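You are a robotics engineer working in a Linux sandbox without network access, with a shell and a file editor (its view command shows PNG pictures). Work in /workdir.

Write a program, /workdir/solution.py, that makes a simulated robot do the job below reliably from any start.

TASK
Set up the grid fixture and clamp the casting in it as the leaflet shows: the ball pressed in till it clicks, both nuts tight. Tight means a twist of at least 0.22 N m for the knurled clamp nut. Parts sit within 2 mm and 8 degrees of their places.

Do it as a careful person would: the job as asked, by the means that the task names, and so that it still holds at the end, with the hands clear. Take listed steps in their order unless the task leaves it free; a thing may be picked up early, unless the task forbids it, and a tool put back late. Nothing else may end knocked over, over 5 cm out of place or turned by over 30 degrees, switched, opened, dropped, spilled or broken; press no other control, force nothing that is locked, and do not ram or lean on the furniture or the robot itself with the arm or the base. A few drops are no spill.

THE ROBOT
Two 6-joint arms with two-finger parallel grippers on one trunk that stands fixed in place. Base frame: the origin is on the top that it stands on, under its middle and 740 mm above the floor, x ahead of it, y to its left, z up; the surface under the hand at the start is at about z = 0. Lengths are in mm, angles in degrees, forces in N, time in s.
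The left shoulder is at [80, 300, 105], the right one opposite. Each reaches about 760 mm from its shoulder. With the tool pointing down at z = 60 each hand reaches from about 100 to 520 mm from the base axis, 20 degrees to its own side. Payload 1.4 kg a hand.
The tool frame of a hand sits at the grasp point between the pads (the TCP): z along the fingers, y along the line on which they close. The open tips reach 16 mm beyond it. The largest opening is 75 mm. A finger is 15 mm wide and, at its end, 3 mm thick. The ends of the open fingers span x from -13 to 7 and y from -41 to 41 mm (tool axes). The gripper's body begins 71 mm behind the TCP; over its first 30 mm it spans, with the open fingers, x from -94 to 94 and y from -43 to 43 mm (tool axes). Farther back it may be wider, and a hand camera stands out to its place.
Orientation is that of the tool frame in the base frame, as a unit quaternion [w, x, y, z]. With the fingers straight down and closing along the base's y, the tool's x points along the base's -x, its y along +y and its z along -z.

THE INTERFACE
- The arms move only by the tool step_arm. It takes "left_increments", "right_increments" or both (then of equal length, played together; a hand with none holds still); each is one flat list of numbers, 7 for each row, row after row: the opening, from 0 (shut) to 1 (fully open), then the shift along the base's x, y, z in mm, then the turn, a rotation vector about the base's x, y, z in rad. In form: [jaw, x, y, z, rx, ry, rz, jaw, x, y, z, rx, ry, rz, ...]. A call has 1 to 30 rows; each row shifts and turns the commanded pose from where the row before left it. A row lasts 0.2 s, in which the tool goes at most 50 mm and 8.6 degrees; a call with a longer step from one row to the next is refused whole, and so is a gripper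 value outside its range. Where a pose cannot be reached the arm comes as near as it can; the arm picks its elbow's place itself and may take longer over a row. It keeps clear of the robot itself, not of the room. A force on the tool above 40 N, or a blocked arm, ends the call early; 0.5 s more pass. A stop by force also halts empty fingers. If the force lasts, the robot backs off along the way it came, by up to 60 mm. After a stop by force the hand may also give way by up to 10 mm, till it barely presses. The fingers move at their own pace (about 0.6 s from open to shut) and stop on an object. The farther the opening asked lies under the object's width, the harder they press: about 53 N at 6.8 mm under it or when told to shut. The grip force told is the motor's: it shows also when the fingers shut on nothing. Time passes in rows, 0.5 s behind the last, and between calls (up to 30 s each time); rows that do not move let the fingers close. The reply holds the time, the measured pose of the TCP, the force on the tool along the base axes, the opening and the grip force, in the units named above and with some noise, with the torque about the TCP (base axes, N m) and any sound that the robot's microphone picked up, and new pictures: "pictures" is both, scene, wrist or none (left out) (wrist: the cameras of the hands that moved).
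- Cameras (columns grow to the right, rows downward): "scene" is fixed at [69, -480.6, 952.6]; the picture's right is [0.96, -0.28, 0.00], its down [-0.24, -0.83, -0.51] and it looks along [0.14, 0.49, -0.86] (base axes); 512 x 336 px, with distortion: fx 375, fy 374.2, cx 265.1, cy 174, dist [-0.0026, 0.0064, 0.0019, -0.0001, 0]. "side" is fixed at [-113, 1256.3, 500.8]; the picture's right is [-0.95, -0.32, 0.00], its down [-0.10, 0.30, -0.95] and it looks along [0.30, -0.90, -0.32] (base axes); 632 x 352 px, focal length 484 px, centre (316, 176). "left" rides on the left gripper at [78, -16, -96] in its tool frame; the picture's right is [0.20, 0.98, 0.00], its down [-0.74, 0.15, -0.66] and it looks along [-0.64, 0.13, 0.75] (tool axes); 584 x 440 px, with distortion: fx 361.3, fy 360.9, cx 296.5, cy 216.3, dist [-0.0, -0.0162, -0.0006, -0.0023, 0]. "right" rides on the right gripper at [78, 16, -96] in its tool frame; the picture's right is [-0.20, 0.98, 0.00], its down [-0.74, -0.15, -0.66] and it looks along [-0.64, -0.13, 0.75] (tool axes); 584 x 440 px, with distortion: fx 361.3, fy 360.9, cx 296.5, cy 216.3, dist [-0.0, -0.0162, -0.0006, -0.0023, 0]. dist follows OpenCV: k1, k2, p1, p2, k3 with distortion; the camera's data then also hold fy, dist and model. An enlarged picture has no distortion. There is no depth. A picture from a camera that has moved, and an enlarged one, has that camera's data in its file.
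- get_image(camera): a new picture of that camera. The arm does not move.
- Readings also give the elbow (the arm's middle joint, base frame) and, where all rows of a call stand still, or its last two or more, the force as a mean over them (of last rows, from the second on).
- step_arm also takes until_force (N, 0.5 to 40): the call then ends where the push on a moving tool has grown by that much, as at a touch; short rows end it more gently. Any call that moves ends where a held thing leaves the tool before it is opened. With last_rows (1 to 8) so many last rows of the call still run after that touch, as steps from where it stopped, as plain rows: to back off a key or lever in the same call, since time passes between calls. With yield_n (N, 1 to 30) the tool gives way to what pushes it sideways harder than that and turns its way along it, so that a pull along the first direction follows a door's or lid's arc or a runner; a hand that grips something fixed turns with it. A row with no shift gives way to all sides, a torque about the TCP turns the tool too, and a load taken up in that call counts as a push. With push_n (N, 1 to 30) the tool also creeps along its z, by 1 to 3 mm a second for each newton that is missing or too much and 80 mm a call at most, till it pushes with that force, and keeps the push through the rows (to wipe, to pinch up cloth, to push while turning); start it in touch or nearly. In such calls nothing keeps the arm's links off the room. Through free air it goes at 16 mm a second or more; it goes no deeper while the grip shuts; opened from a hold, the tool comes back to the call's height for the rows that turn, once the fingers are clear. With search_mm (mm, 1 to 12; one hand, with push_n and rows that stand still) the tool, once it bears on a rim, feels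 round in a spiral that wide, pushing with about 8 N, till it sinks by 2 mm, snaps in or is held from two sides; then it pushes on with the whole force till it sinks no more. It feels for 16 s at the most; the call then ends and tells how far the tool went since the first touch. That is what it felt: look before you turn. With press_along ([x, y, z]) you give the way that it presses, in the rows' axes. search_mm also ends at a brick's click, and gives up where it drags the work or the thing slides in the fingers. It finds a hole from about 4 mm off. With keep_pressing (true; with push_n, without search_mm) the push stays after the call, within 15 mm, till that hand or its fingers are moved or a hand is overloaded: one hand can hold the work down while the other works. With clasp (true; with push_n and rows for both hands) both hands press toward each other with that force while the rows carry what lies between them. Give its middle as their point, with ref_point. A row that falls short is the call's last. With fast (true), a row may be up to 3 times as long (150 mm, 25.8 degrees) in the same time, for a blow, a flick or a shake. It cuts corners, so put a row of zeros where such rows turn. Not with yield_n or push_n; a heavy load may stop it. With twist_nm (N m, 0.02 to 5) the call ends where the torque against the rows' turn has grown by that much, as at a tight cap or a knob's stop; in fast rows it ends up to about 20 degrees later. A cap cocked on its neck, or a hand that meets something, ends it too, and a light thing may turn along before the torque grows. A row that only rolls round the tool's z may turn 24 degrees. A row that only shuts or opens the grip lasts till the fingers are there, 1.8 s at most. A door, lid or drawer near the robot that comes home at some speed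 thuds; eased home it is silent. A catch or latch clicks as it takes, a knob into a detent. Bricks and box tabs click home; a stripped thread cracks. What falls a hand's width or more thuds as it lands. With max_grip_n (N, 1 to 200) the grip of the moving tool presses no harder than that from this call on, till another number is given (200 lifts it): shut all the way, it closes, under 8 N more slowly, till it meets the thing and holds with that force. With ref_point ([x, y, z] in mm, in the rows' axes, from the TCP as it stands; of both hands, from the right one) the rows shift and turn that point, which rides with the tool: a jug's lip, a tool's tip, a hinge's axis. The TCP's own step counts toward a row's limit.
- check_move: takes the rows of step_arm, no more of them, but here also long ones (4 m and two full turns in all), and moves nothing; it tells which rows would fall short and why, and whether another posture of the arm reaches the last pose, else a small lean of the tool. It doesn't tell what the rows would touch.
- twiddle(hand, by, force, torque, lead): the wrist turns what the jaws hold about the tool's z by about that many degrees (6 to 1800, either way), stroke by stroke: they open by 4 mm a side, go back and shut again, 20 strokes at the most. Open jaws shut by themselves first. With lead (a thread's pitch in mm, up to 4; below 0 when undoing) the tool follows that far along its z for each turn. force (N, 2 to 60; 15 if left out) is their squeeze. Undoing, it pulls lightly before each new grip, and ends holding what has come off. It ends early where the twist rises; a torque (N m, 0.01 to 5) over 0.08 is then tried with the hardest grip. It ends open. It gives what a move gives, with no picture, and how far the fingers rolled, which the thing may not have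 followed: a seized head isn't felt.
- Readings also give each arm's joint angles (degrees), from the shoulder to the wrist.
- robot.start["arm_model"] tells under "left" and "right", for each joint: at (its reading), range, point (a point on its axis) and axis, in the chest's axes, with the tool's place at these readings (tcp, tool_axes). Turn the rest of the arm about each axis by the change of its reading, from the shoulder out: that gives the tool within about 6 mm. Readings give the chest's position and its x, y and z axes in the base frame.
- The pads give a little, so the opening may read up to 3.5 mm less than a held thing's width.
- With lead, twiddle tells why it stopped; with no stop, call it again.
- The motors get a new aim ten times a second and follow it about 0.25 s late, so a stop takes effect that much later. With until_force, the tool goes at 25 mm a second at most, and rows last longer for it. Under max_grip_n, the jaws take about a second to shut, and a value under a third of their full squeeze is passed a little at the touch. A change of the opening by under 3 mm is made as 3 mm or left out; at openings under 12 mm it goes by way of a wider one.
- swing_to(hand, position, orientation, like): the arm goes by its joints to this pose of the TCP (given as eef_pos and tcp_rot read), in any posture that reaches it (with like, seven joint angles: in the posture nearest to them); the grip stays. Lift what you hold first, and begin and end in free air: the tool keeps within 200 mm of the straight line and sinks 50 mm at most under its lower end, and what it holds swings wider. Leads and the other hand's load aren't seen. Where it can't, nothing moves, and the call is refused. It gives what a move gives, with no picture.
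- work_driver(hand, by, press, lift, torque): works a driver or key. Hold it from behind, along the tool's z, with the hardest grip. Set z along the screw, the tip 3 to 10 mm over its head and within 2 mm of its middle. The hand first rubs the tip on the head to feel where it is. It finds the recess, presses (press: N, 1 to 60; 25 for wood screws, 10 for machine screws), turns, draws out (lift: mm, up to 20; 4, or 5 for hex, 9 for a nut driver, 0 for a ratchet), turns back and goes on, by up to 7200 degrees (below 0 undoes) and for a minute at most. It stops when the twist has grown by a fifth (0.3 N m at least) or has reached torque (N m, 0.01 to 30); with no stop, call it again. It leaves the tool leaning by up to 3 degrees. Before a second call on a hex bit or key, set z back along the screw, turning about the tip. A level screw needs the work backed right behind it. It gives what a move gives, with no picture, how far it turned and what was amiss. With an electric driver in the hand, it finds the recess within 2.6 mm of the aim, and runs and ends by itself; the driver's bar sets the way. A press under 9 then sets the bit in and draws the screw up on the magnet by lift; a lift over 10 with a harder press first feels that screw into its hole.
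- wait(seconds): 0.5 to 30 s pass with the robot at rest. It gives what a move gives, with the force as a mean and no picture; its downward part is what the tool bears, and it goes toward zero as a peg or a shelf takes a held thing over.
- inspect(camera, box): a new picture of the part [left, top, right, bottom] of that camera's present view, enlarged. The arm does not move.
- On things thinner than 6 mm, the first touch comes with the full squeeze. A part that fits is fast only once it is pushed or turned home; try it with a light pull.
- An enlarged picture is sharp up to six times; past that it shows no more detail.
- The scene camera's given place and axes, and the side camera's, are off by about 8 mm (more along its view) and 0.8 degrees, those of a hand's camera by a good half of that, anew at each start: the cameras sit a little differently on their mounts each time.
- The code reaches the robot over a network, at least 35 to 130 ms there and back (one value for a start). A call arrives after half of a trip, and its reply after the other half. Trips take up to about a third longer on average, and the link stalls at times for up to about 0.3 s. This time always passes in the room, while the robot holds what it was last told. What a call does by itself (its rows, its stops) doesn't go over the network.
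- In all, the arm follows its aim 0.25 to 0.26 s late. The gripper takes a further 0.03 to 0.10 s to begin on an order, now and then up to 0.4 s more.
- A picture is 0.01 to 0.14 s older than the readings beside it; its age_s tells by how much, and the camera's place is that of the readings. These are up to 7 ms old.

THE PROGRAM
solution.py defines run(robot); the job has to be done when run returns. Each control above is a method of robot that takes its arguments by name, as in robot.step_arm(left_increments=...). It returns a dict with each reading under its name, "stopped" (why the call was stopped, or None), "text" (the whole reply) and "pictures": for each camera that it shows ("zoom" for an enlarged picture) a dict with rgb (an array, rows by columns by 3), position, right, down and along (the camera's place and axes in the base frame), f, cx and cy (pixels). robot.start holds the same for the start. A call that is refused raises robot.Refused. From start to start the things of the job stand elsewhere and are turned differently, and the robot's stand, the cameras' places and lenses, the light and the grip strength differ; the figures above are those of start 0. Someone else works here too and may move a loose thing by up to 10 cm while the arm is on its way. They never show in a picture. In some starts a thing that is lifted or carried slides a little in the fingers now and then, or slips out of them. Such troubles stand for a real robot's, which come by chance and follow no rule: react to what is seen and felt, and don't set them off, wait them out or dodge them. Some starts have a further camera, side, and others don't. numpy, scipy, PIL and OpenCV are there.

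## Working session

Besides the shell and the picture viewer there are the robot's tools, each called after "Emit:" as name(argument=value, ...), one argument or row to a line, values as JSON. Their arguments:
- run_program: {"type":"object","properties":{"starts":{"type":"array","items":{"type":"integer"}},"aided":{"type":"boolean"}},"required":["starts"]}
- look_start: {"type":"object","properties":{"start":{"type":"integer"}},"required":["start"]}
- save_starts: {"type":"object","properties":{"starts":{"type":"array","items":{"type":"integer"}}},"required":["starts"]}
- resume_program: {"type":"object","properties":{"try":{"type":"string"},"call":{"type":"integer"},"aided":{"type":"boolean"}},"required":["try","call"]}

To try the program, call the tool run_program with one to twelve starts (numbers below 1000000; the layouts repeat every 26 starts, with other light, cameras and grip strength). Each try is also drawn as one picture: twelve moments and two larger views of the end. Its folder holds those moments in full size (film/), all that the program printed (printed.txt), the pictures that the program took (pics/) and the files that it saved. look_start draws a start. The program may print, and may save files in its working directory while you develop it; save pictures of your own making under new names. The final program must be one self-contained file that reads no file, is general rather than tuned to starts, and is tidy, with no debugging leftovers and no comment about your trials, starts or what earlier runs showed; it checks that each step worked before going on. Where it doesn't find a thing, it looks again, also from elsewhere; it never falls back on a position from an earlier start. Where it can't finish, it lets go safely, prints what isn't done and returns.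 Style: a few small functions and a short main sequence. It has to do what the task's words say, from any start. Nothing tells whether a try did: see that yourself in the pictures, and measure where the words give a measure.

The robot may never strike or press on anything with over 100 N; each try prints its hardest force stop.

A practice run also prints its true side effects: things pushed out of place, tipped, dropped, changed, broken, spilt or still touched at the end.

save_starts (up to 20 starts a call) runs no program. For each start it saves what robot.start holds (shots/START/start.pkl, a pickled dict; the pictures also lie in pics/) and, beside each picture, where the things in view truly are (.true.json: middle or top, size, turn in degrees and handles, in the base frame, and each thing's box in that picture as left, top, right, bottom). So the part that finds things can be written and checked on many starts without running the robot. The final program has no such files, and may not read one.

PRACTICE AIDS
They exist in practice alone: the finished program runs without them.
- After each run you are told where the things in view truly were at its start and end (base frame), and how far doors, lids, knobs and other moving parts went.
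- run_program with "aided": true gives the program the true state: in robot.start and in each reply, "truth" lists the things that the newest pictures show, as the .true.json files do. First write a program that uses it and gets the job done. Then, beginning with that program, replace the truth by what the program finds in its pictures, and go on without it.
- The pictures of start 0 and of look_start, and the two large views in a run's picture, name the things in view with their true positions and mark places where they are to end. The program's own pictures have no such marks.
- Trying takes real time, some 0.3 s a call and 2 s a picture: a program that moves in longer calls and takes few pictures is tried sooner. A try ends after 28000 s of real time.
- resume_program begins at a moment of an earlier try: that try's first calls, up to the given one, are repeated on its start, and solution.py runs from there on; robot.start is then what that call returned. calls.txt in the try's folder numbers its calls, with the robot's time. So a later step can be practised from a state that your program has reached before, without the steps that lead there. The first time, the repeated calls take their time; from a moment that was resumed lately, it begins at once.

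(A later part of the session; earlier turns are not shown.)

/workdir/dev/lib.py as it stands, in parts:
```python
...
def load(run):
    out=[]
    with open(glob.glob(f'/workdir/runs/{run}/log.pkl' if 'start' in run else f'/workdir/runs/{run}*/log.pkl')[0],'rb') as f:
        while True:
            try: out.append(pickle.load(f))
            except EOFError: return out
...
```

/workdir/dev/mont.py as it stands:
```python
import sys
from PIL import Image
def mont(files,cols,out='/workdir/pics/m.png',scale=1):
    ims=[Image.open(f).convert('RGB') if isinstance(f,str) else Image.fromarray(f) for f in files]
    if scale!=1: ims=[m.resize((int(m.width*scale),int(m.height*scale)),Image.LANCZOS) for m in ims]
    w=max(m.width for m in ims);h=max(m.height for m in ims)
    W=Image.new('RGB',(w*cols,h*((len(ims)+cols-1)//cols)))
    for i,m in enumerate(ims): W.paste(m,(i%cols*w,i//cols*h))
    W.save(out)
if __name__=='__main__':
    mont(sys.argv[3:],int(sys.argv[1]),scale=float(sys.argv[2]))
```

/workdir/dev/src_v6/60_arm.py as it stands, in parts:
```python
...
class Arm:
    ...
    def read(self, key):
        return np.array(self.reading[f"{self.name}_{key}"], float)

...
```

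```bash
cd /workdir; tail -n +30 runs/031_start17/notes.txt | head -150
```

```text
[61 0] plate left 1.0 649 [ 2.68  3.49  0.86  0.01 -0.23  0.14]
[62 0]   > check_move None ['every row is in reach']
[65 0] plate left 1.0 679 [ 0.94  0.85 -1.76  0.18  0.18  0.17]
[66 0]   > check_move None ['every row is in reach']
[69 0] plate left 1.0 608 [-2.46 -1.13  1.17 -0.32 -0.01 -0.18]
[70 0]   > check_move None ['every row is in reach']
[73 0] plate left 1.0 644 [ 0.58 -0.63 -0.23 -0.   -0.01 -0.03]
[74 0]   > check_move None ['every row is in reach']
[77 0] plate left 1.0 678 [-0.49 -0.45  0.99 -0.19  0.21  0.08]
[78 0]   > check_move None ['every row is in reach']
[81 0]   > check_move None ['every row is in reach']
[85 0] sweep 402 [195.87 214.7    0.  ] -1
[86 0]   > check_move None ['every row is in reach']
[89 0] sweep 308 [378.37 280.47   0.  ] -1
[90 0]   > check_move None ['every row is in reach']
[93 0]   > check_move None ['every row is in reach']
[96 0] sweep 272 [558.35 286.22   0.  ] 1
[97 0]   > check_move None ['every row is in reach']
[99 0]   > check_move None ['every row is in reach']
[102 0] sweep 266 [ 38.9  154.05   0.  ] -1
[103 0]   > check_move None ['every row is in reach']
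[106 0] sweep 244 [ 98.64 214.3    0.  ] -1
[107 0]   > check_move None ['every row is in reach']
[110 0] plate right 0.97 326 [ 0.49  0.87 -0.26  0.14  0.16 -0.14]
[110 0] sweep 242 [124.73 -45.6    0.  ] -1
[111 0]   > check_move None ['every row is in reach']
[114 0] sweep 229 [561.63 -19.77   0.  ] -1
[114 0] sweep 211 [  75.75 -290.8     0.  ] None
[114 0] sweep 208 [  98.87 -455.99    0.  ] None
[114 0] sweep 196 [  70.48 -491.38    0.  ] None
[115 0]   > check_move None ['every row is in reach']
[118 0] sweep 188 [ 492.57 -513.77    0.  ] -1
[119 0]   > check_move None ['every row is in reach']
[122 0] sweep 129 [ 131.84 -551.45    0.  ] -1
[123 0]   > check_move None ['every row is in reach']
[126 0] sweep 66 [ 557.52 -473.79    0.  ] -1
[127 0]   > check_move None ['every row is in reach']
[130 0] sweep 46 [ 102.03 -595.7     0.  ] -1
[131 0]   > check_move None ['every row is in reach']
[134 0] sweep 31 [ 287.11 -708.      0.  ] -1
[135 0]   > check_move None ['every row is in reach']
[138 0] sweep 13 [ 481.04 -727.96    0.  ] -1
[138 0] furniture [(array([-294.,  -18.]), np.float64(2.0)), (array([117., 228.]), np.float64(0.0))]
[138 0] stock 
   rest pad 0.76 [ 147.35 -174.38   20.8 ] 1 
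   locating pin 0.84 [ 204.42 -132.77   20.99] 1 
   clamp nut 0.88 [ 333.11 -457.14   13.69] 1 
   clamp nut 0.97 [ 488.54 -250.61   13.67] 1 
   rest pad 0.47 [419.06 -37.77  21.01] 1 
   tooling ball 0.83 [469.39  37.97   8.61] -0 
   heel post 0.80 [494.75 -30.26  20.83] 1 
   rest pad 0.76 [396.6  152.63  21.05] 1 
   heel post 0.65 [127.47 -32.44  20.78] 1 
   locating pin 0.66 [533.56  16.42  20.96] 1 
   casting 0.79 [ 432.63 -525.49   16.85] 1 
   strap clamp 0.87 [ 137.21 -597.17    6.51] 1 
   strap clamp 0.97 [ 417.03 -663.81    6.72] 1
[139 0]   > check_move None ['every row is in reach']
[139 0] leg rest pad 18.0 right from [ 147.35 -174.38   20.8 ] 1 tilt 10 to [ 310.52 -234.82   22.  ] 1 tilt 10 span 22
[140 0]   > check_move None ['every row is in reach']
[145 0] loose rest pad 0.91 0.85 [-0.03 -0.97  1.28  0.    0.01 -0.  ]
[146 0]   > check_move None ['every row is in reach']
[147 245]   at grip 40 [-0.23  0.39  0.72 -0.04 -0.4   0.15] [-1.1 -0.5 -0.7]
[150 0]   > check_move None ['every row is in reach']
[153 0]   held 0.82 183 [-0.13 -0.39  0.25 -0.4   0.6  -0.14]
[154 0]   plate 1.0 963 [-0.95 -1.14  1.03  0.04  0.25 -0.05]
[157 270]   over [ 0.91 -0.5  -0.73 -0.22 -0.24  0.11]
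[158 276]   down [ 0.37 -0.11  4.87  0.23 -0.04 -0.11] [ 0.9  0.9 -1.1]
[159 279]   home [-0.03  1.04  0.09  0.13 -0.16  0.26] [ 0.6 -0.1 -0.3]
[162 0]   plate 1.0 971 [-1.12 -0.21  1.04  0.08  0.25 -0.01]
[163 0]   seated rest pad 0.82 201 [ 0.09  0.33 -0.67  0.51  0.26  0.  ] [0.82 0.82 0.79 0.3 ]
[163 0] leg rest pad 19.0 right from [419.06 -37.77  21.01] 1 tilt 10 to [ 340.77 -294.7    22.  ] 1 tilt 10 span 22
[164 0]   > check_move None ['every row is in reach']
[165 0]   > check_move None ['every row is in reach']
[169 0] loose rest pad 0.69 0.89 [ 0.56 -0.45  1.9   0.01 -0.02  0.  ]
[170 300]   at grip 40 [-0.18 -0.75 -2.06 -0.16  0.46 -0.06] [2.7 2.9 0.5]
[172 303]   > step_arm stopped in row 4 (right hand): the held thing left the tool; the commanded pose is now the measured one ['stopped in row 4 (right hand): the held thing left the tool; the commanded pose is now the measured one']
[172 303] TROUBLE the right arm: stopped in row 4 (right hand): the held thing left the tool; the commanded pose is now the measured one
[175 0]   > check_move None ['every row is in reach']
[179 0]   > check_move None ['every row is in reach']
[183 0]   > check_move None ['every row is in reach']
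[186 0] sweep 677 [422.95 -54.35   0.  ] -1
[187 0]   > check_move None ['every row is in reach']
[190 0] sweep 574 [333.93  55.28   0.  ] -1
[191 0]   > check_move None ['every row is in reach']
[194 0] sweep 495 [499.54   0.97   0.  ] -1
[194 0] leg rest pad 20.0 right from [441.19 -61.53  21.07] 1 tilt 10 to [ 340.77 -294.7    22.  ] 1 tilt 10 span 22
[195 0]   > check_move None ['every row is in reach']
[199 0] loose rest pad 0.45 0.34 [ 1.75  7.5  -2.52 85.05 24.37  0.  ]
[199 0] leg rest pad 23.0 right from [396.6  152.63  21.05] 1 tilt 30 to [ 340.27 -174.7    22.  ] 1 tilt 30 span 22
[200 0]   > check_move None ['every row is in reach']
[201 0]   > check_move None ['every row is in reach']
[205 0] loose rest pad 0.71 0.85 [ 0.16  0.55  2.73  0.01 -0.   -0.  ]
[206 361]   at grip 40 [-0.46 -0.56  0.2  -0.17  0.16  0.14] [-0.3  1.4 -0.4]
[209 0]   > check_move None ['every row is in reach']
[210 0]   > check_move None ['every row is in reach']
[213 0]   held 0.82 251 [ 0.33 -0.42 -0.68 -0.05 -0.32  0.06]
[214 0]   plate 1.0 786 [ 1.45  0.15  0.6   0.12 -0.1   0.01]
[217 388]   over [ 0.08 -1.05 -0.24 -0.16  0.04 -0.29]
[218 393]   down [-0.91  1.16  4.02 -0.16  0.09  0.47] [-1.  -0.4 -1.8]
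[219 397]   home [-0.95  1.12  0.22 -0.25 -0.03  0.14] [-0.6  0.   0. ]
[222 0]   plate 1.0 715 [ 1.12  0.34  0.38  0.17 -0.13 -0.12]
[223 0]   seated rest pad 0.87 204 [ 0.01 -0.21  0.23 -0.07 -0.03 -0.  ] [0.87 0.87 0.24 0.23]
[223 0] leg rest pad 36.0 right from [444.86 -60.76  11.73] 0 tilt 49 to [ 340.77 -294.7    22.  ] 1 tilt 40 span 22
[224 0]   > check_move None ['every row is in reach']
[225 0]   > check_move None ['every row is in reach']
[229 0] loose rest pad 0.45 0.3 [-2.72  0.65 -0.49  0.39  0.45 12.01]
[229 0] leg rest pad 37.0 right from [443.51 -59.56  11.18] 0 tilt 44 to [ 340.77 -294.7    22.  ] 1 tilt 45 span 22
[230 0]   > check_move None ['every row is in reach']
[234 0] loose rest pad 0.45 0.3 [-2.18 -0.47  0.51 -0.48 -0.16  5.04]
[234 0] TROUBLE the rest pad is no longer where it was
[237 0]   > check_move None ['every row is in reach']
[241 0]   > check_move None ['every row is in reach']
[245 0]   > check_move None ['every row is in reach']
[248 0] sweep 677 [422.95 -54.35   0.  ] -1
[249 0]   > check_move None ['every row is in reach']
[252 0] sweep 558 [ 482.91 -177.26    0.  ] -1
[253 0]   > check_move None ['every row is in reach']
[256 0] sweep 496 [394.29 168.26   0.  ] -1
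[257 0]   > check_move None ['every row is in reach']
[260 0] plate right 0.95 631 [-0.02 -0.44 -0.16 -0.01  0.03 -0.21]
[260 0] sweep 428 [ 365.35 -272.59    0.  ] -1
[261 0]   > check_move None ['every row is in reach']
[263 0]   > check_move None ['every row is in reach']
[266 0] plate left 0.96 375 [-0.73 -0.29 -0.13 -0.14  0.14  0.15]
[266 0] sweep 378 [ 145.95 -182.03    0.  ] 1
[267 0]   > check_move None ['every row is in reach']
[270 0] plate left 0.95 550 [ 1.04 -0.08  0.18 -0.09  0.02  0.2 ]
[270 0] sweep 316 [ 234.27 -262.41    0.  ] 1
[271 0]   > check_move None ['every row is in reach']
[274 0]   > check_move None ['every row is in reach']
[277 0] sweep 280 [ 533.93 -405.81    0.  ] -1
[278 0]   > check_move None ['every row is in reach']
[281 0] sweep 217 [ 570.85 -313.74    0.  ] -1
[282 0]   > check_move None ['every row is in reach']
[285 0] sweep 212 [ 74.84 111.5    0.  ] -1
[286 0]   > check_move None ['every row is in reach']
[288 0]   > check_move None ['every row is in reach']
[291 0] sweep 179 [378.32 292.13   0.  ] 1
[292 0]   > check_move None ['every row is in reach']
[295 0] sweep 169 [  43.36 -196.94    0.  ] 1
[296 0]   > check_move None ['every row is in reach']
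[299 0] sweep 160 [278.27 305.05   0.  ] 1
[299 0] sweep 159 [  50.9  -325.91    0.  ] None
[300 0]   > check_move None ['every row is in reach']
[302 0]   > check_move None ['every row is in reach']
[306 0] sweep 158 [ 38.69 204.05   0.  ] -1
[306 0] sweep 155 [  95.92 -493.56    0.  ] None
[307 0]   > check_move None ['every row is in reach']
[310 0] sweep 143 [ 240.22 -591.37    0.  ] -1
```

```bash
cd /workdir; grep -v check_move runs/031_start16/notes.txt | sed -n '/leg casting/,$p' | cut -c1-220 | head -70; cat dev/pv.py dev/fake.py dev/off.py
```

```text
[369 780] leg casting 22.0 right from [ 622.36 -262.33   16.28] 1 tilt 35 to [ 421.31 -117.26   36.  ] 1 tilt 35 span 44
[375 0] loose casting 0.45 0.52 [ 2.65  2.12 -1.66 -0.03  0.05  0.69]
[376 796]   at grip 62 [ 0.44 -1.48  1.43 -0.09 -0.04 -0.01] [-5.   0.7  0. ]
[383 0]   held 0.32 234 [ 2.33 -0.09 -0.59  0.1   1.16  0.77]
[384 0]   plate 0.97 341 [ 1.27  1.58  0.55  0.36 -0.15  0.01]
[387 822]   over [-9.1  -4.43 -8.57 -1.2   2.79  0.17]
[388 828]   down [-9.33 -4.96  3.77 -0.64  2.04 -0.01] [-6.2 -4.9 -1.5]
[389 832]   home [-9.79 -5.22  2.1  -0.34  1.66 -0.01] [-6.6 -6.3  1. ]
[392 0]   plate 0.0 0 [0. 0. 0. 0. 0. 0.]
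[393 0]   seated casting 0.0 0 [-0.  0.  0.  0.  0.  0.] [0. 0. 0. 0.]
[470 0] no photo
[550 0] no photo
[550 0] TROUBLE the casting did not sit in its place
[562 0] sweep 537 [ 421.31 -117.26    0.  ] -1
[566 866]   > step_arm None ['right hand out of reach, approached as far as the arm can: row 7 (row 7: joint 4 at its end (1 is at the shoulder); short by 9.0 mm and 3.0 degrees)']
[566 866] no photo
[566 866] sweep 397 [ 301.96 -184.34    0.  ] None
[570 0] sweep 387 [443.06  27.38   0.  ] -1
[574 0] sweep 326 [317.61  43.2    0.  ] -1
[584 0] sweep 287 [ 293.14 -356.14    0.  ] 1
[588 0] sweep 227 [601.24 -33.52   0.  ] 1
[592 0] sweep 213 [ 161.91 -181.29    0.  ] 1
[601 0] sweep 186 [ 653.26 -306.32    0.  ] -1
[605 0] sweep 123 [347.73 196.46   0.  ] -1
[609 0] sweep 90 [ 680.48 -234.86    0.  ] -1
[613 0] sweep 88 [104.26 127.89   0.  ] -1
[613 0] sweep 55 [ 45.94 -14.65   0.  ] None
[620 0] sweep 54 [  40.27 -145.77    0.  ] 1
[624 0] sweep 46 [  20.94 -196.03    0.  ] 1
[634 0] sweep 45 [212.17 326.13   0.  ] -1
[638 0] sweep 16 [ 502.08 -633.12    0.  ] -1
[638 0] sweep 7 [ 61.7 251.3   0. ] None
[642 0] sweep 2 [137.55 370.91   0.  ] -1
[642 0] TROUBLE no loose casting is to be seen
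[654 0] sweep 537 [ 421.31 -117.26    0.  ] -1
[658 0] sweep 414 [403.09  32.61   0.  ] -1
[667 0] sweep 343 [ 271.48 -272.39    0.  ] 1
[671 0] sweep 266 [291.6   67.06   0.  ] 1
[675 0] sweep 213 [563.   -74.77   0.  ] 1
[685 0] sweep 206 [ 638.71 -253.11    0.  ] -1
[689 0] sweep 142 [ 294.19 -405.6     0.  ] -1
[693 0] sweep 130 [ 680.48 -234.86    0.  ] -1
[699 0] sweep 125 [ 95.27 -44.03   0.  ] 1
[705 0] sweep 88 [137.61 150.38   0.  ] -1
[715 0] sweep 57 [ 196.92 -359.23    0.  ] 1
[719 0] sweep 56 [298.46 223.55   0.  ] 1
[723 0] sweep 45 [  32.54 -165.88    0.  ] 1
[731 0] sweep 40 [ 680.95 -472.59    0.  ] -1
[735 0] sweep 20 [ 446.41 -557.86    0.  ] -1
[735 0] sweep 15 [ 71.61 251.67   0.  ] None
[740 0] sweep 8 [168.95 382.71   0.  ] -1
[740 0] TROUBLE no loose casting is to be seen
[752 0] sweep 537 [ 421.31 -117.26    0.  ] -1
[756 0] sweep 417 [330.6    0.43   0.  ] -1
[765 0] sweep 335 [ 281.52 -295.98    0.  ] 1
[769 0] sweep 263 [491.6   51.68   0.  ] 1
[777 0] sweep 240 [ 341.89 -428.68    0.  ] -1
[781 0] sweep 206 [ 646.97 -309.3     0.  ] -1
[785 0] sweep 151 [ 664.53 -163.81    0.  ] -1
[789 0] sweep 144 [188.16 100.28   0.  ] -1
[793 0] sweep 79 [606.5   38.32   0.  ] -1
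[797 0] sweep 78 [395.81 183.7    0.  ] -1
[804 0] sweep 69 [  62.67 -139.27    0.  ] 1
[808 0] sweep 55 [ 240.91 -400.02    0.  ] 1
[812 0] sweep 54 [  42.14 -195.23    0.  ] 1
[820 0] sweep 52 [ 83.94 182.51   0.  ] -1
[824 0] sweep 16 [ 695.27 -439.5     0.  ] -1
[828 0] sweep 11 [ 405.89 -553.02    0.  ] -1
[832 0] sweep 9 [124.24 317.34   0.  ] -1
[836 0] sweep 4 [ 48.15 208.33   0.  ] -1
"""pv.py RUN n1 n2 ...: shows the pictures of these calls (or the nearest later ones)"""
from lib import *
L=load(sys.argv[1]);ims=[]
for n in map(int,sys.argv[2:]):
    while not L[n][2].get('pictures'): n+=1
    for c,p in dec(L[n][2])['pictures'].items():
        im=gam(p['rgb']).copy();cv2.putText(im,f'{n} {c}',(5,25),0,.8,(255,0,0),2);ims.append(im)
mont(ims,3)
from lib import *
class Fake:
    class Refused(Exception): pass
    def __init__(s,n): s.start=pickle.load(open(f'../shots/{n}/start.pkl','rb'))
class End(BaseException): pass
class Replay:
    class Refused(Exception): pass
    def __init__(s,run,upto=10**9):
        s.L=load(run);s.start=dec(s.L[0][2]);s.n=0;s.upto=upto
    def __getattr__(s,name):
        def f(**k):
            s.n+=1
            if s.n>=len(s.L) or s.n>s.upto: raise End
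            n,kk,r=s.L[s.n]
            if n!=name: print('MISMATCH',s.n,n,name);raise End
            if 'refused' in r: raise s.Refused(r['refused'])
            return dec(r)
        return f
def frame(tb,name):
    while tb:
        if tb.tb_frame.f_code.co_name==name: return tb.tb_frame.f_locals
        tb=tb.tb_next
from fake import *
import time,lib
def qpose(L,h):
    T=shift(L[h+'_eef_pos']);w,x,y,z=L[h+'_tcp_rot'];T[:3,:3]=Rotation.from_quat([x,y,z,w]).as_matrix();return T
def mkpic(L,cal,name=None):
    h=L['h'];side=1 if h=='left' else -1
    q=joints_for(side,qpose(L,h));C=shift(L['cmd'][0]);C[:3,:3]=L['cmd'][1]
    lead=np.clip((joints_for(side,C)-q)/(.3*DEG),-1,1)
    p=Picture(list(L['pictures'].values())[0],[.97,1,1.11] if side>0 else [1.02,1,1.05])
    p.joints=(q,lead);p.side=side;p.width=L[h+'_grip_width']
    return cal.place(p)
def quiet():
    lib.note=lambda *a:None
```

```bash
cd /workdir; for r in runs/030_* runs/031_*; do echo $r; grep -v check_move $r/notes.txt | sed -n '/leg casting/,/seated casting/p' | cut -c1-160 | grep -E "leg|over|home|held|seated" | head -12; done
```

```text
runs/030_start1
[433 944] leg casting 20.0 right from [ 417.15 -291.46   15.9 ] 1 tilt 5 to [342.67 -29.99  36.  ] 1 tilt 5 span 44
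[447 0]   held 0.54 345 [ 2.12  0.51 -1.67 -0.61  0.31 -0.13]
[451 987]   over [-0.12  0.87  0.07  0.3  -0.15  0.01]
[453 996]   home [-0.44 -1.08  1.06 -0.15 -0.4  -0.33] [ 1.3  0.4 -4.6]
[457 0]   seated casting 0.86 407 [-0.57 -0.55 -1.66 -0.38 -0.3   0.36] [0.86 0.86 0.87 0.14]
runs/030_start11
[438 1001] leg casting 21.0 right from [ 408.69 -352.01   15.9 ] 1 tilt 5 to [345.99 -90.02  36.  ] 1 tilt 5 span 44
[453 0]   held 0.55 344 [ 1.86  0.9  -1.33 -1.25  0.17 -0.19]
[457 1047]   over [ 0.68  0.99  0.4   0.25 -0.09  0.05]
[459 1056]   home [-0.94 -0.7   0.87  0.09 -0.29  0.07] [-1.2 -0.4 -6.3]
[463 0]   seated casting 0.88 405 [-0.52 -0.53 -1.95 -0.28 -0.27  0.59] [0.88 0.88 0.89 0.14]
runs/030_start12
[541 1185] leg casting 20.0 right from [ 412.29 -415.48   15.81] 1 tilt 10 to [ 353.17 -150.32   36.  ] 1 tilt 10 span 44
[555 0]   held 0.4 263 [ 1.8  -0.15 -2.3  -0.28  1.27 -0.28]
[559 1229]   over [-1.57 -0.13 -0.26 -0.09  0.23 -0.02]
[561 1238]   home [-0.81 -0.02  0.6   0.12 -0.11  0.01] [ 1.2  0.  -5.6]
[565 0]   seated casting 0.88 430 [ 0.62  0.95 -1.48 -0.65  0.2   0.13] [0.88 0.88 0.88 0.08]
runs/030_start13
[389 800] leg casting 20.0 left from [154.83 100.01  16.42] 1 tilt 15 to [356.37 160.58  36.  ] 1 tilt 15 span 44
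[403 0]   held 0.38 328 [ 0.68  0.66 -1.66 -1.16 -1.53 -0.19]
[407 847]   over [ 0.75 -0.28 -0.02 -0.09  0.04  0.14]
[409 856]   home [ 0.05  1.78  1.96 -0.2   0.03 -0.11] [ 0.4 -1.1 -3.7]
[413 0]   seated casting 0.89 407 [-1.38  0.67 -1.47 -0.7   0.01  0.26] [0.89 0.89 0.9  0.1 ]
runs/030_start14
[430 848] leg casting 20.0 right from [ 334.92 -306.63   16.07] 1 tilt 15 to [ 412.92 -120.12   36.  ] 1 tilt 15 span 44
[443 0]   held 0.42 270 [ 0.19 -0.4  -0.9  -0.04  1.82 -0.29]
[446 888]   over [ 0.38 -0.08  0.11  0.   -0.17 -0.13]
[448 897]   home [-1.21 -0.66  0.7   0.18 -0.02 -0.09] [ 0.4  0.3 -4.6]
[452 0]   seated casting 0.94 372 [-0.5   0.67 -1.87 -0.38  0.05 -0.12] [0.94 0.94 0.94 0.13]
runs/030_start15
[407 887] leg casting 20.0 right from [ 505.79 -295.92   16.18] 1 tilt 15 to [347.08  16.81  36.  ] 1 tilt 15 span 44
[421 0]   held 0.42 306 [ 0.97  0.45 -2.09 -0.17  0.31 -0.05]
[425 929]   over [ 1.31  0.42 -1.15 -0.07 -0.33 -0.16]
[427 938]   home [-1.38  0.28  0.82  0.16 -0.02 -0.1 ] [ 2.1  2.1 -3.6]
[431 0]   seated casting 0.92 412 [ 0.55  0.69 -1.76 -0.58  0.05 -0.42] [0.92 0.92 0.92 0.11]
runs/030_start3
[450 960] leg casting 20.0 right from [ 329.63 -411.23   16.  ] 1 tilt 15 to [351.2  -43.73  36.  ] 1 tilt 15 span 44
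[463 0]   held 0.44 283 [ 0.51  0.03  3.87  0.02 -1.54 -0.25]
[467 1002]   over [-0.33 -1.74 -1.22 -0.21  0.26 -0.14]
[469 1012]   home [-1.44  1.39  1.22  0.3  -0.36  0.27] [-1.2 -1.4 -5.3]
[473 0]   seated casting 0.89 422 [-0.1   1.36 -1.56 -0.73  0.24  0.5 ] [0.89 0.89 0.89 0.13]
runs/030_start5
[388 854] leg casting 20.0 right from [ 440.25 -362.89   16.14] 1 tilt 15 to [343.86 -40.13  36.  ] 1 tilt 15 span 44
[402 0]   held 0.42 273 [ 1.4   0.3  -1.66 -0.18  1.45 -0.31]
[406 897]   over [ 0.8  -0.01  1.53  0.12 -0.01  0.21]
[408 906]   home [-0.51 -0.46  7.29  0.5  -0.82 -0.04] [ 0.  -0.9 -2.8]
[410 916]   home [ 0.15 -1.01  0.67  0.06 -0.37 -0.14] [ 2.3  3.7 -3.7]
[414 0]   seated casting 0.91 397 [-0.01  0.76 -2.01 -0.19  0.12 -0.56] [0.91 0.91 0.91 0.15]
runs/030_start6
[410 0] leg casting 21.0 right from [ 185.84 -370.62   15.5 ] 1 tilt 5 to [ 347.63 -141.31   36.  ] 1 tilt 5 span 44
[424 0]   held 0.54 339 [ 0.7   0.61 -0.97 -0.85  1.01  0.74]
[428 909]   over [ 0.76  0.02  0.69  0.2  -0.19 -0.06]
[430 918]   home [-1.1  -0.77  1.22 -0.03 -0.4   0.12] [ 1.   1.  -5.3]
[434 0]   seated casting 0.86 394 [-0.36 -0.53 -1.81 -0.34 -0.33  0.23] [0.86 0.86 0.87 0.14]
runs/030_start7
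[411 877] leg casting 20.0 right from [ 411.73 -336.45   16.79] 1 tilt 15 to [351.56 -39.45  36.  ] 1 tilt 15 span 44
[424 0]   held 0.44 269 [ 0.71  0.7  -1.15  0.35  2.04  0.22]
[428 918]   over [ 0.54  0.53  0.73  0.03 -0.3   0.01]
[430 927]   home [-1.93 -0.83  0.55  0.12 -0.16  0.04] [ 1.6  0.6 -5.5]
[434 0]   seated casting 0.89 407 [ 0.69  0.76 -1.72 -0.43  0.3   0.5 ] [0.89 0.89 0.89 0.12]
runs/031_start16
[369 780] leg casting 22.0 right from [ 622.36 -262.33   16.28] 1 tilt 35 to [ 421.31 -117.26   36.  ] 1 tilt 35 span 44
[383 0]   held 0.32 234 [ 2.33 -0.09 -0.59  0.1   1.16  0.77]
[387 822]   over [-9.1  -4.43 -8.57 -1.2   2.79  0.17]
[389 832]   home [-9.79 -5.22  2.1  -0.34  1.66 -0.01] [-6.6 -6.3  1. ]
[393 0]   seated casting 0.0 0 [-0.  0.  0.  0.  0.  0.] [0. 0. 0. 0.]
runs/031_start17
runs/031_start18
[404 857] leg casting 20.0 right from [ 450.61 -385.23   16.27] 1 tilt 15 to [ 344.83 -141.36   36.  ] 1 tilt 15 span 44
[418 0]   held 0.42 278 [ 2.3  -0.36 -2.27 -0.18  1.58 -0.  ]
[422 899]   over [-1.04 -0.77 -0.63  0.01  0.47 -0.07]
[424 908]   home [-0.23  0.41  0.7  -0.23 -0.34  0.11] [ 0.1  0.8 -5. ]
[428 0]   seated casting 0.88 394 [ 0.15  1.33 -1.55 -0.67 -0.01 -0.83] [0.88 0.88 0.89 0.11]
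runs/031_start19
[371 756] leg casting 21.0 right from [ 445.78 -422.35   15.9 ] 1 tilt 10 to [ 340.07 -235.94   36.  ] 1 tilt 10 span 44
[385 0]   held 0.58 372 [ 0.85 -0.55 -1.25  0.73  0.66 -0.13]
[388 794]   over [-0.12  0.42  0.27 -0.14 -0.02  0.26]
[390 803]   home [-0.76  1.25  0.7   0.45 -0.34  0.16] [-1.4 -0.3 -6.9]
[394 0]   seated casting 0.91 427 [ 1.26 -0.47 -1.53  0.16  0.41 -0.57] [0.91 0.91 0.92 0.11]
runs/031_start26
[384 811] leg casting 30.0 right from [ 505.28 -164.03   16.64] 1 tilt 15 to [361.18  70.44  36.  ] 1 tilt 15 span 44
[400 0]   held 0.67 435 [-0.09  0.1  -0.54 -0.53 -0.34 -0.42]
[404 857]   over [ 1.16 -0.78  1.45  0.08 -0.16 -0.15]
[406 866]   home [-0.47  0.39 -0.98  0.09 -0.28  0.09] [ 0.1  1.1 -5. ]
[410 0]   seated casting 0.86 314 [-0.39 -0.08 -1.49  0.19  0.47 -0.07] [0.86 0.86 0.87 0.88]
runs/031_start28
[378 0] leg casting 22.0 right from [ 155.07 -196.61   16.95] 1 tilt 10 to [ 350.43 -132.12   36.  ] 1 tilt 10 span 44
[397 0]   held 0.61 386 [ 1.39 -0.29  5.8  -0.07  2.2   0.21]
[401 843]   over [ 0.01 -1.23 -0.37  0.11  0.02 -0.1 ]
[403 852]   home [-1.07  0.97 -0.25  0.12 -0.09  0.2 ] [-0.7 -0.5 -5.1]
[407 0]   seated casting 0.85 342 [-0.33 -0.55  0.62 -0.43  0.92 -0.34] [0.79 0.79 0.83 0.85]
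runs/031_start30
[380 769] leg casting 20.0 right from [ 394.61 -480.89   15.68] 1 tilt 15 to [ 348.1  -233.56   36.  ] 1 tilt 15 span 44
[394 0]   held 0.44 283 [ 1.    0.08 -1.93 -0.24  1.23 -0.12]
[397 808]   over [-0.3   0.19 -0.35 -0.05  0.17 -0.19]
[399 817]   home [-0.7  -0.6   1.05  0.05 -0.21  0.07] [ 0.7  0.6 -5.1]
[403 0]   seated casting 0.87 410 [ 0.47  0.99 -1.62 -0.53  0.25  0.5 ] [0.87 0.87 0.87 0.12]
runs/031_start34
[412 845] leg casting 26.0 right from [ 514.22 -498.81   16.68] 1 tilt 30 to [ 418.04 -131.87   36.  ] 1 tilt 30 span 44
[425 0]   held 0.4 265 [ 2.28  0.2  -2.01 -0.84  0.62 -0.13]
[429 887]   over [ 0.1  -0.5   0.75  0.01 -0.02 -0.09]
[431 896]   home [ 0.55  0.03  0.52  0.47 -0.61 -0.15] [ 1.3  0.5 -5.5]
[435 0]   seated casting 0.76 194 [-0.22  1.31 -1.47 -0.92 -0.04 -0.44] [0.76 0.76 0.16 0.07]
runs/031_start35
[393 837] leg casting 24.0 right from [ 375.97 -205.23   15.81] 1 tilt 15 to [345.87  57.55  36.  ] 1 tilt 15 span 44
[408 0]   held 0.6 496 [ 0.92 -0.31  0.51  0.3   5.14 -0.48]
[412 883]   over [ 0.99  0.38  0.67  0.03 -0.1  -0.01]
[414 892]   home [-0.73 -0.7   0.92  0.15 -0.4   0.03] [ 0.3  1.7 -5.5]
[418 0]   seated casting 0.88 388 [ 0.4  -0.96 -1.71  0.24 -0.2   0.18] [0.88 0.88 0.9  0.81]
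runs/031_start36
[512 1166] leg casting 19.0 right from [ 456.3  -277.87   15.8 ] 1 tilt 15 to [356.55 -41.63  36.  ] 1 tilt 15 span 44
[526 0]   held 0.45 274 [ 0.65  0.34 -0.84  0.4   1.54  0.07]
[530 1206]   over [ 0.41  0.73  2.02  0.34 -0.07 -0.13]
[532 1215]   home [-0.13 -1.32  0.9  -0.08 -0.05  0.02] [ 0.6  1.1 -3.5]
[536 0]   seated casting 0.83 395 [ 0.52  1.18 -1.56 -0.8   0.18  0.66] [0.83 0.83 0.85 0.11]
runs/031_start38
[427 886] leg casting 20.0 right from [ 413.28 -416.88   16.32] 1 tilt 5 to [ 354.07 -150.72   36.  ] 1 tilt 5 span 44
[441 0]   held 0.53 333 [ 0.42  0.43 -1.48 -0.8   0.38 -0.  ]
[444 924]   over [ 0.2   0.38 -0.22  0.01 -0.03  0.25]
[446 933]   home [-0.98  0.47  0.32 -0.1   0.12 -0.08] [ 0.3 -0.4 -4.7]
[450 0]   seated casting 0.81 374 [-0.49 -0.4  -1.79 -0.33 -0.25  0.15] [0.81 0.81 0.82 0.11]
runs/031_start40
[462 950] leg casting 20.0 right from [ 335.22 -306.52   15.7 ] 1 tilt 15 to [ 412.48 -121.31   36.  ] 1 tilt 15 span 44
[475 0]   held 0.4 257 [ 0.92  0.11 -2.55 -0.19  1.73 -0.43]
[479 990]   over [-1.49 -1.29 -0.26 -0.01  0.01 -0.01]
[481 999]   home [-0.65  0.4   8.37  0.33 -0.65 -0.21] [-0.3  0.  -2.1]
[483 1009]   home [-0.99  1.11  8.34  0.2  -0.46 -0.01] [-1.9 -0.8 -3.1]
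[485 1018]   home [ 0.03  1.84  8.34  0.24 -0.3   0.1 ] [ 0.2 -0.3 -2.2]
[487 1028]   home [ 0.92  2.76  8.88  0.55 -0.94  0.02] [-2.6 -2.1 -3.3]
[490 0]   held 0.43 309 [-2.    0.05  0.59 -0.24 -9.43 -0.03]
[494 1050]   over [ 0.35 -0.18  2.48 -0.05 -0.15  0.06]
[496 1059]   home [-1.8  -0.13  0.46  0.08 -0.35 -0.52] [-1.4  0.  -4.7]
[500 0]   seated casting 0.88 431 [-0.76  0.44 -1.72 -0.7   0.08 -0.92] [0.88 0.88 0.88 0.14]
```

```bash
cd /workdir/dev; export OMP_NUM_THREADS=1 OPENBLAS_NUM_THREADS=1; python3 pv.py 031_start16 383 384 392 393; python3 - <<'E'
from lib import *
L=load('031_start16')
for n in range(376,394):
    r=L[n][2]
    if 'right_eef_pos' in r: print(n,L[n][0],r['right_eef_pos'],r['right_joint angles'],r['right_grip_width'])
E
```

```text
376 step_arm [607.8, -287.2, 22.9] [-3.1, 52.8, 0.0, 53.5, 49.5, 67.0, -34.5] 62.0
377 step_arm [607.6, -286.9, 23.1] [-3.1, 52.7, 0.0, 53.6, 49.4, 66.9, -34.5] 45.8
378 step_arm [593.9, -286.3, 39.8] [-3.0, 55.0, 0.0, 44.4, 61.2, 67.2, -34.5] 45.8
381 step_arm [395.5, -148.7, 82.3] [19.7, 8.7, 0.0, 106.2, 41.1, 74.8, -20.5] 45.2
382 step_arm [395.6, -149.4, 70.9] [19.9, 9.7, 0.0, 107.5, 39.4, 75.5, -20.0] 45.2
385 step_arm [400.9, -144.4, 67.2] [20.0, 8.8, 0.0, 110.4, 34.2, 74.6, -20.3] 45.2
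386 step_arm [401.8, -144.0, 67.5] [19.9, 8.8, 0.0, 110.4, 33.9, 74.3, -20.2] 45.2
387 step_arm [402.7, -142.6, 69.0] [19.9, 9.0, 0.0, 109.9, 34.1, 73.9, -20.5] 45.2
388 step_arm [402.3, -142.8, 63.4] [19.9, 8.6, 0.0, 112.0, 31.7, 73.9, -20.4] 45.2
389 step_arm [401.8, -142.9, 61.6] [19.8, 8.3, 0.0, 112.9, 30.6, 73.8, -20.3] 45.2
390 step_arm [457.1, -121.8, 97.1] [19.9, 8.2, 0.0, 111.1, 17.3, 73.6, -20.4] 62.1
391 step_arm [505.8, -98.7, 181.4] [19.9, 8.2, 0.0, 101.1, 12.7, 72.1, -19.7] 62.1
```

View /workdir/pics/m.png

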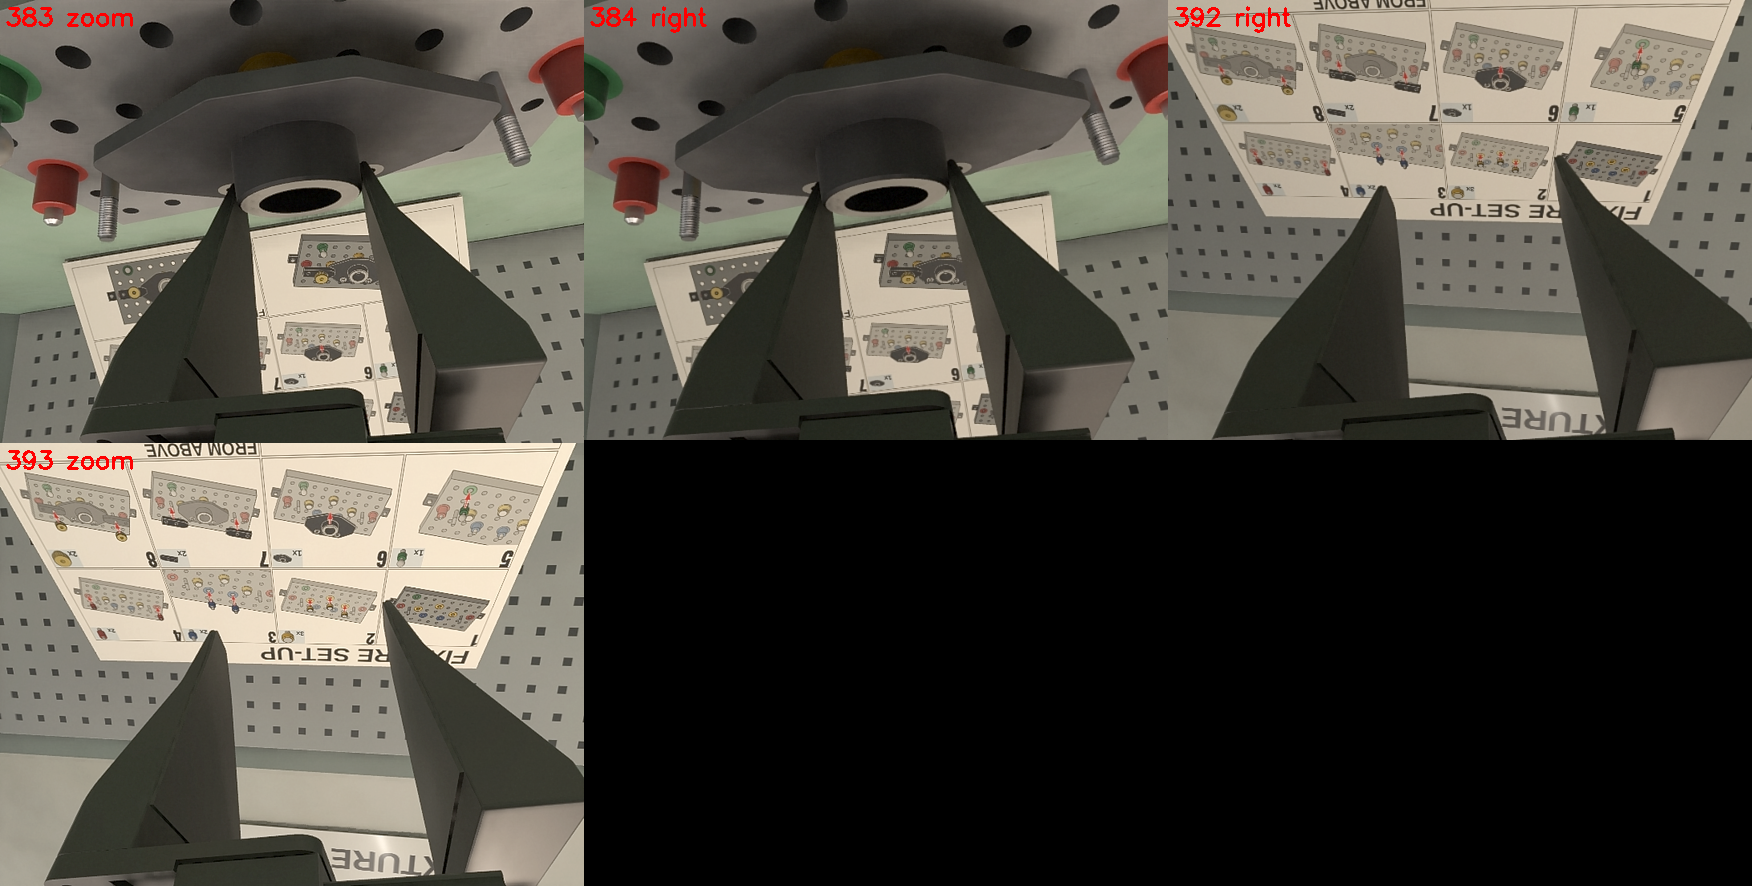

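```bash
cd /workdir; python3 - <<'E'
import glob,re
for d in sorted(glob.glob('runs/02[5-9]_*')+glob.glob('runs/03*')):
    try: T=[l for l in open(d+'/notes.txt').read().split('\n') if 'check_move' not in l]
    except OSError: continue
    for i,l in enumerate(T):
        if 'TROUBLE' in l and ('left the tool' in l or 'slipped' in l):
            leg=[x for x in T[:i] if '] leg' in x][-1]
            prev=[x for x in T[:i] if '  > ' not in x][-1]
            print(d[5:],leg.split(' from')[0][:40],'|',prev[:40],'|',l[:90])
E
```

```text
025_start1 [237 0] leg locating pin 19.0 left | [242 656]   at grip 36 [-0.25 -0.1  -1.3 | [246 668] TROUBLE the locating pin has slipped out
025_start1 [301 0] leg tooling ball 240.0 left | [306 834]   at grip 24 [-0.07 -0.53  0.9 | [309 839] TROUBLE the left arm: stopped in row 4 (left hand): the held thing left the tool
025_start3 [108 0] leg rest pad 18.0 left | [114 286]   at grip 40 [ 0.2  -0.96  2.0 | [117 290] TROUBLE the left arm: stopped in row 5 (left hand): the held thing left the tool
025_start5 [278 805] leg rest pad 39.0 right | [285 829]   at grip 40 [ 1.39 -1.94  2.1 | [288 832] TROUBLE the right arm: stopped in row 1 (right hand): the held thing left the to
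025_start6 [168 443] leg rest pad 41.0 left | [174 465]   at grip 35 [-0.62 -0.38  1.9 | [176 468] TROUBLE the left arm: stopped in row 4 (left hand): the held thing left the tool
025_start9 [128 0] leg rest pad 19.0 left | [133 326]   at grip 40 [0.46 1.09 0.73 0 | [135 329] TROUBLE the left arm: stopped in row 4 (left hand): the held thing left the tool
026_start5 [335 0] leg rest pad 41.0 right | [342 1010]   at grip 40 [-0.66  0.35  0. | [345 1014] TROUBLE the right arm: stopped in row 1 (right hand): the held thing left the t
030_start12 [170 0] leg rest pad 19.0 right | [177 325]   at grip 40 [-0.96  0.79  2.1 | [179 328] TROUBLE the right arm: stopped in row 4 (right hand): the held thing left the to
030_start12 [251 0] leg locating pin 19.0 right | [258 538]   at grip 36 [ 0.1   0.09  0.7 | [263 543] TROUBLE the right arm: stopped in row 7 (right hand): the held thing left the to
030_start12 [441 0] leg tooling ball 101.0 left | [448 940]   at grip 25 [ 0.04 -1.51  2.2 | [450 943] TROUBLE the left arm: stopped in row 4 (left hand): the held thing left the tool
030_start5 [415 0] leg strap clamp 21.0 right | [423 938]   at grip 52 [ 0.06 -0.07  0.0 | [425 942] TROUBLE the right arm: stopped in row 4 (right hand): the held thing left the to
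030_start6 [461 0] leg strap clamp 22.0 left | [470 1010]   at grip 51 [ 1.74  0.51  2. | [475 1015] TROUBLE the left arm: stopped in row 4 (left hand): the held thing left the too
031_start17 [163 0] leg rest pad 19.0 right | [170 300]   at grip 40 [-0.18 -0.75 -2.0 | [172 303] TROUBLE the right arm: stopped in row 4 (right hand): the held thing left the to
031_start17 [330 0] leg rest pad 64.0 right | [336 585]   at grip 40 [-1.36  0.74  3.3 | [338 588] TROUBLE the right arm: stopped in row 4 (right hand): the held thing left the to
031_start28 [613 1351] leg clamp nut 18.0 right | [619 1367]   at grip 50 [ 0.58 -0.32  0. | [623 1372] TROUBLE the right arm: stopped in row 4 (right hand): the held thing left the t
031_start28 [652 0] leg clamp nut 19.0 right | [658 1445]   at grip 50 [-0.91 -0.17 -0. | [663 1450] TROUBLE the right arm: stopped in row 5 (right hand): the held thing left the t
031_start30 [181 0] leg rest pad 21.0 right | [188 359]   at grip 40 [ 0.5   0.23 -2.2 | [190 362] TROUBLE the right arm: stopped in row 4 (right hand): the held thing left the to
031_start30 [199 0] leg rest pad 38.0 left | [218 426]   over [ 0.28 -0.09 -1.04 -0.0 | [219 430] TROUBLE the left arm: stopped in row 21 (left hand): the held thing left the too
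031_start30 [277 0] leg heel post 19.0 right | [284 566]   at grip 36 [ 0.2   1.05  2.0 | [286 569] TROUBLE the right arm: stopped in row 4 (right hand): the held thing left the to
```

```bash
cd /workdir/dev; export OMP_NUM_THREADS=1 OPENBLAS_NUM_THREADS=1; time SRC=src_v6 python3 coll.py 031_start17 2>&1 | tail -3; ls cu_*
```

```text
Stopped: no loose rest pad is to be seen. Not done: rest pad, locating pin, heel post, tooling ball, casting, strap clamp, clamp nut
031_start17 898 899 11
cu_025_start1.pkl
cu_025_start10.pkl
cu_025_start11.pkl
cu_025_start2.pkl
cu_025_start4.pkl
cu_025_start5.pkl
cu_025_start6.pkl
cu_025_start7.pkl
cu_025_start9.pkl
cu_030_start11.pkl
cu_030_start12.pkl
cu_030_start3.pkl
cu_031_start17.pkl
cu_031_start28.pkl
cu_031_start36.pkl
cu_031_start40.pkl
real	3m22.315s
user	3m21.665s
sys	0m0.659s
```

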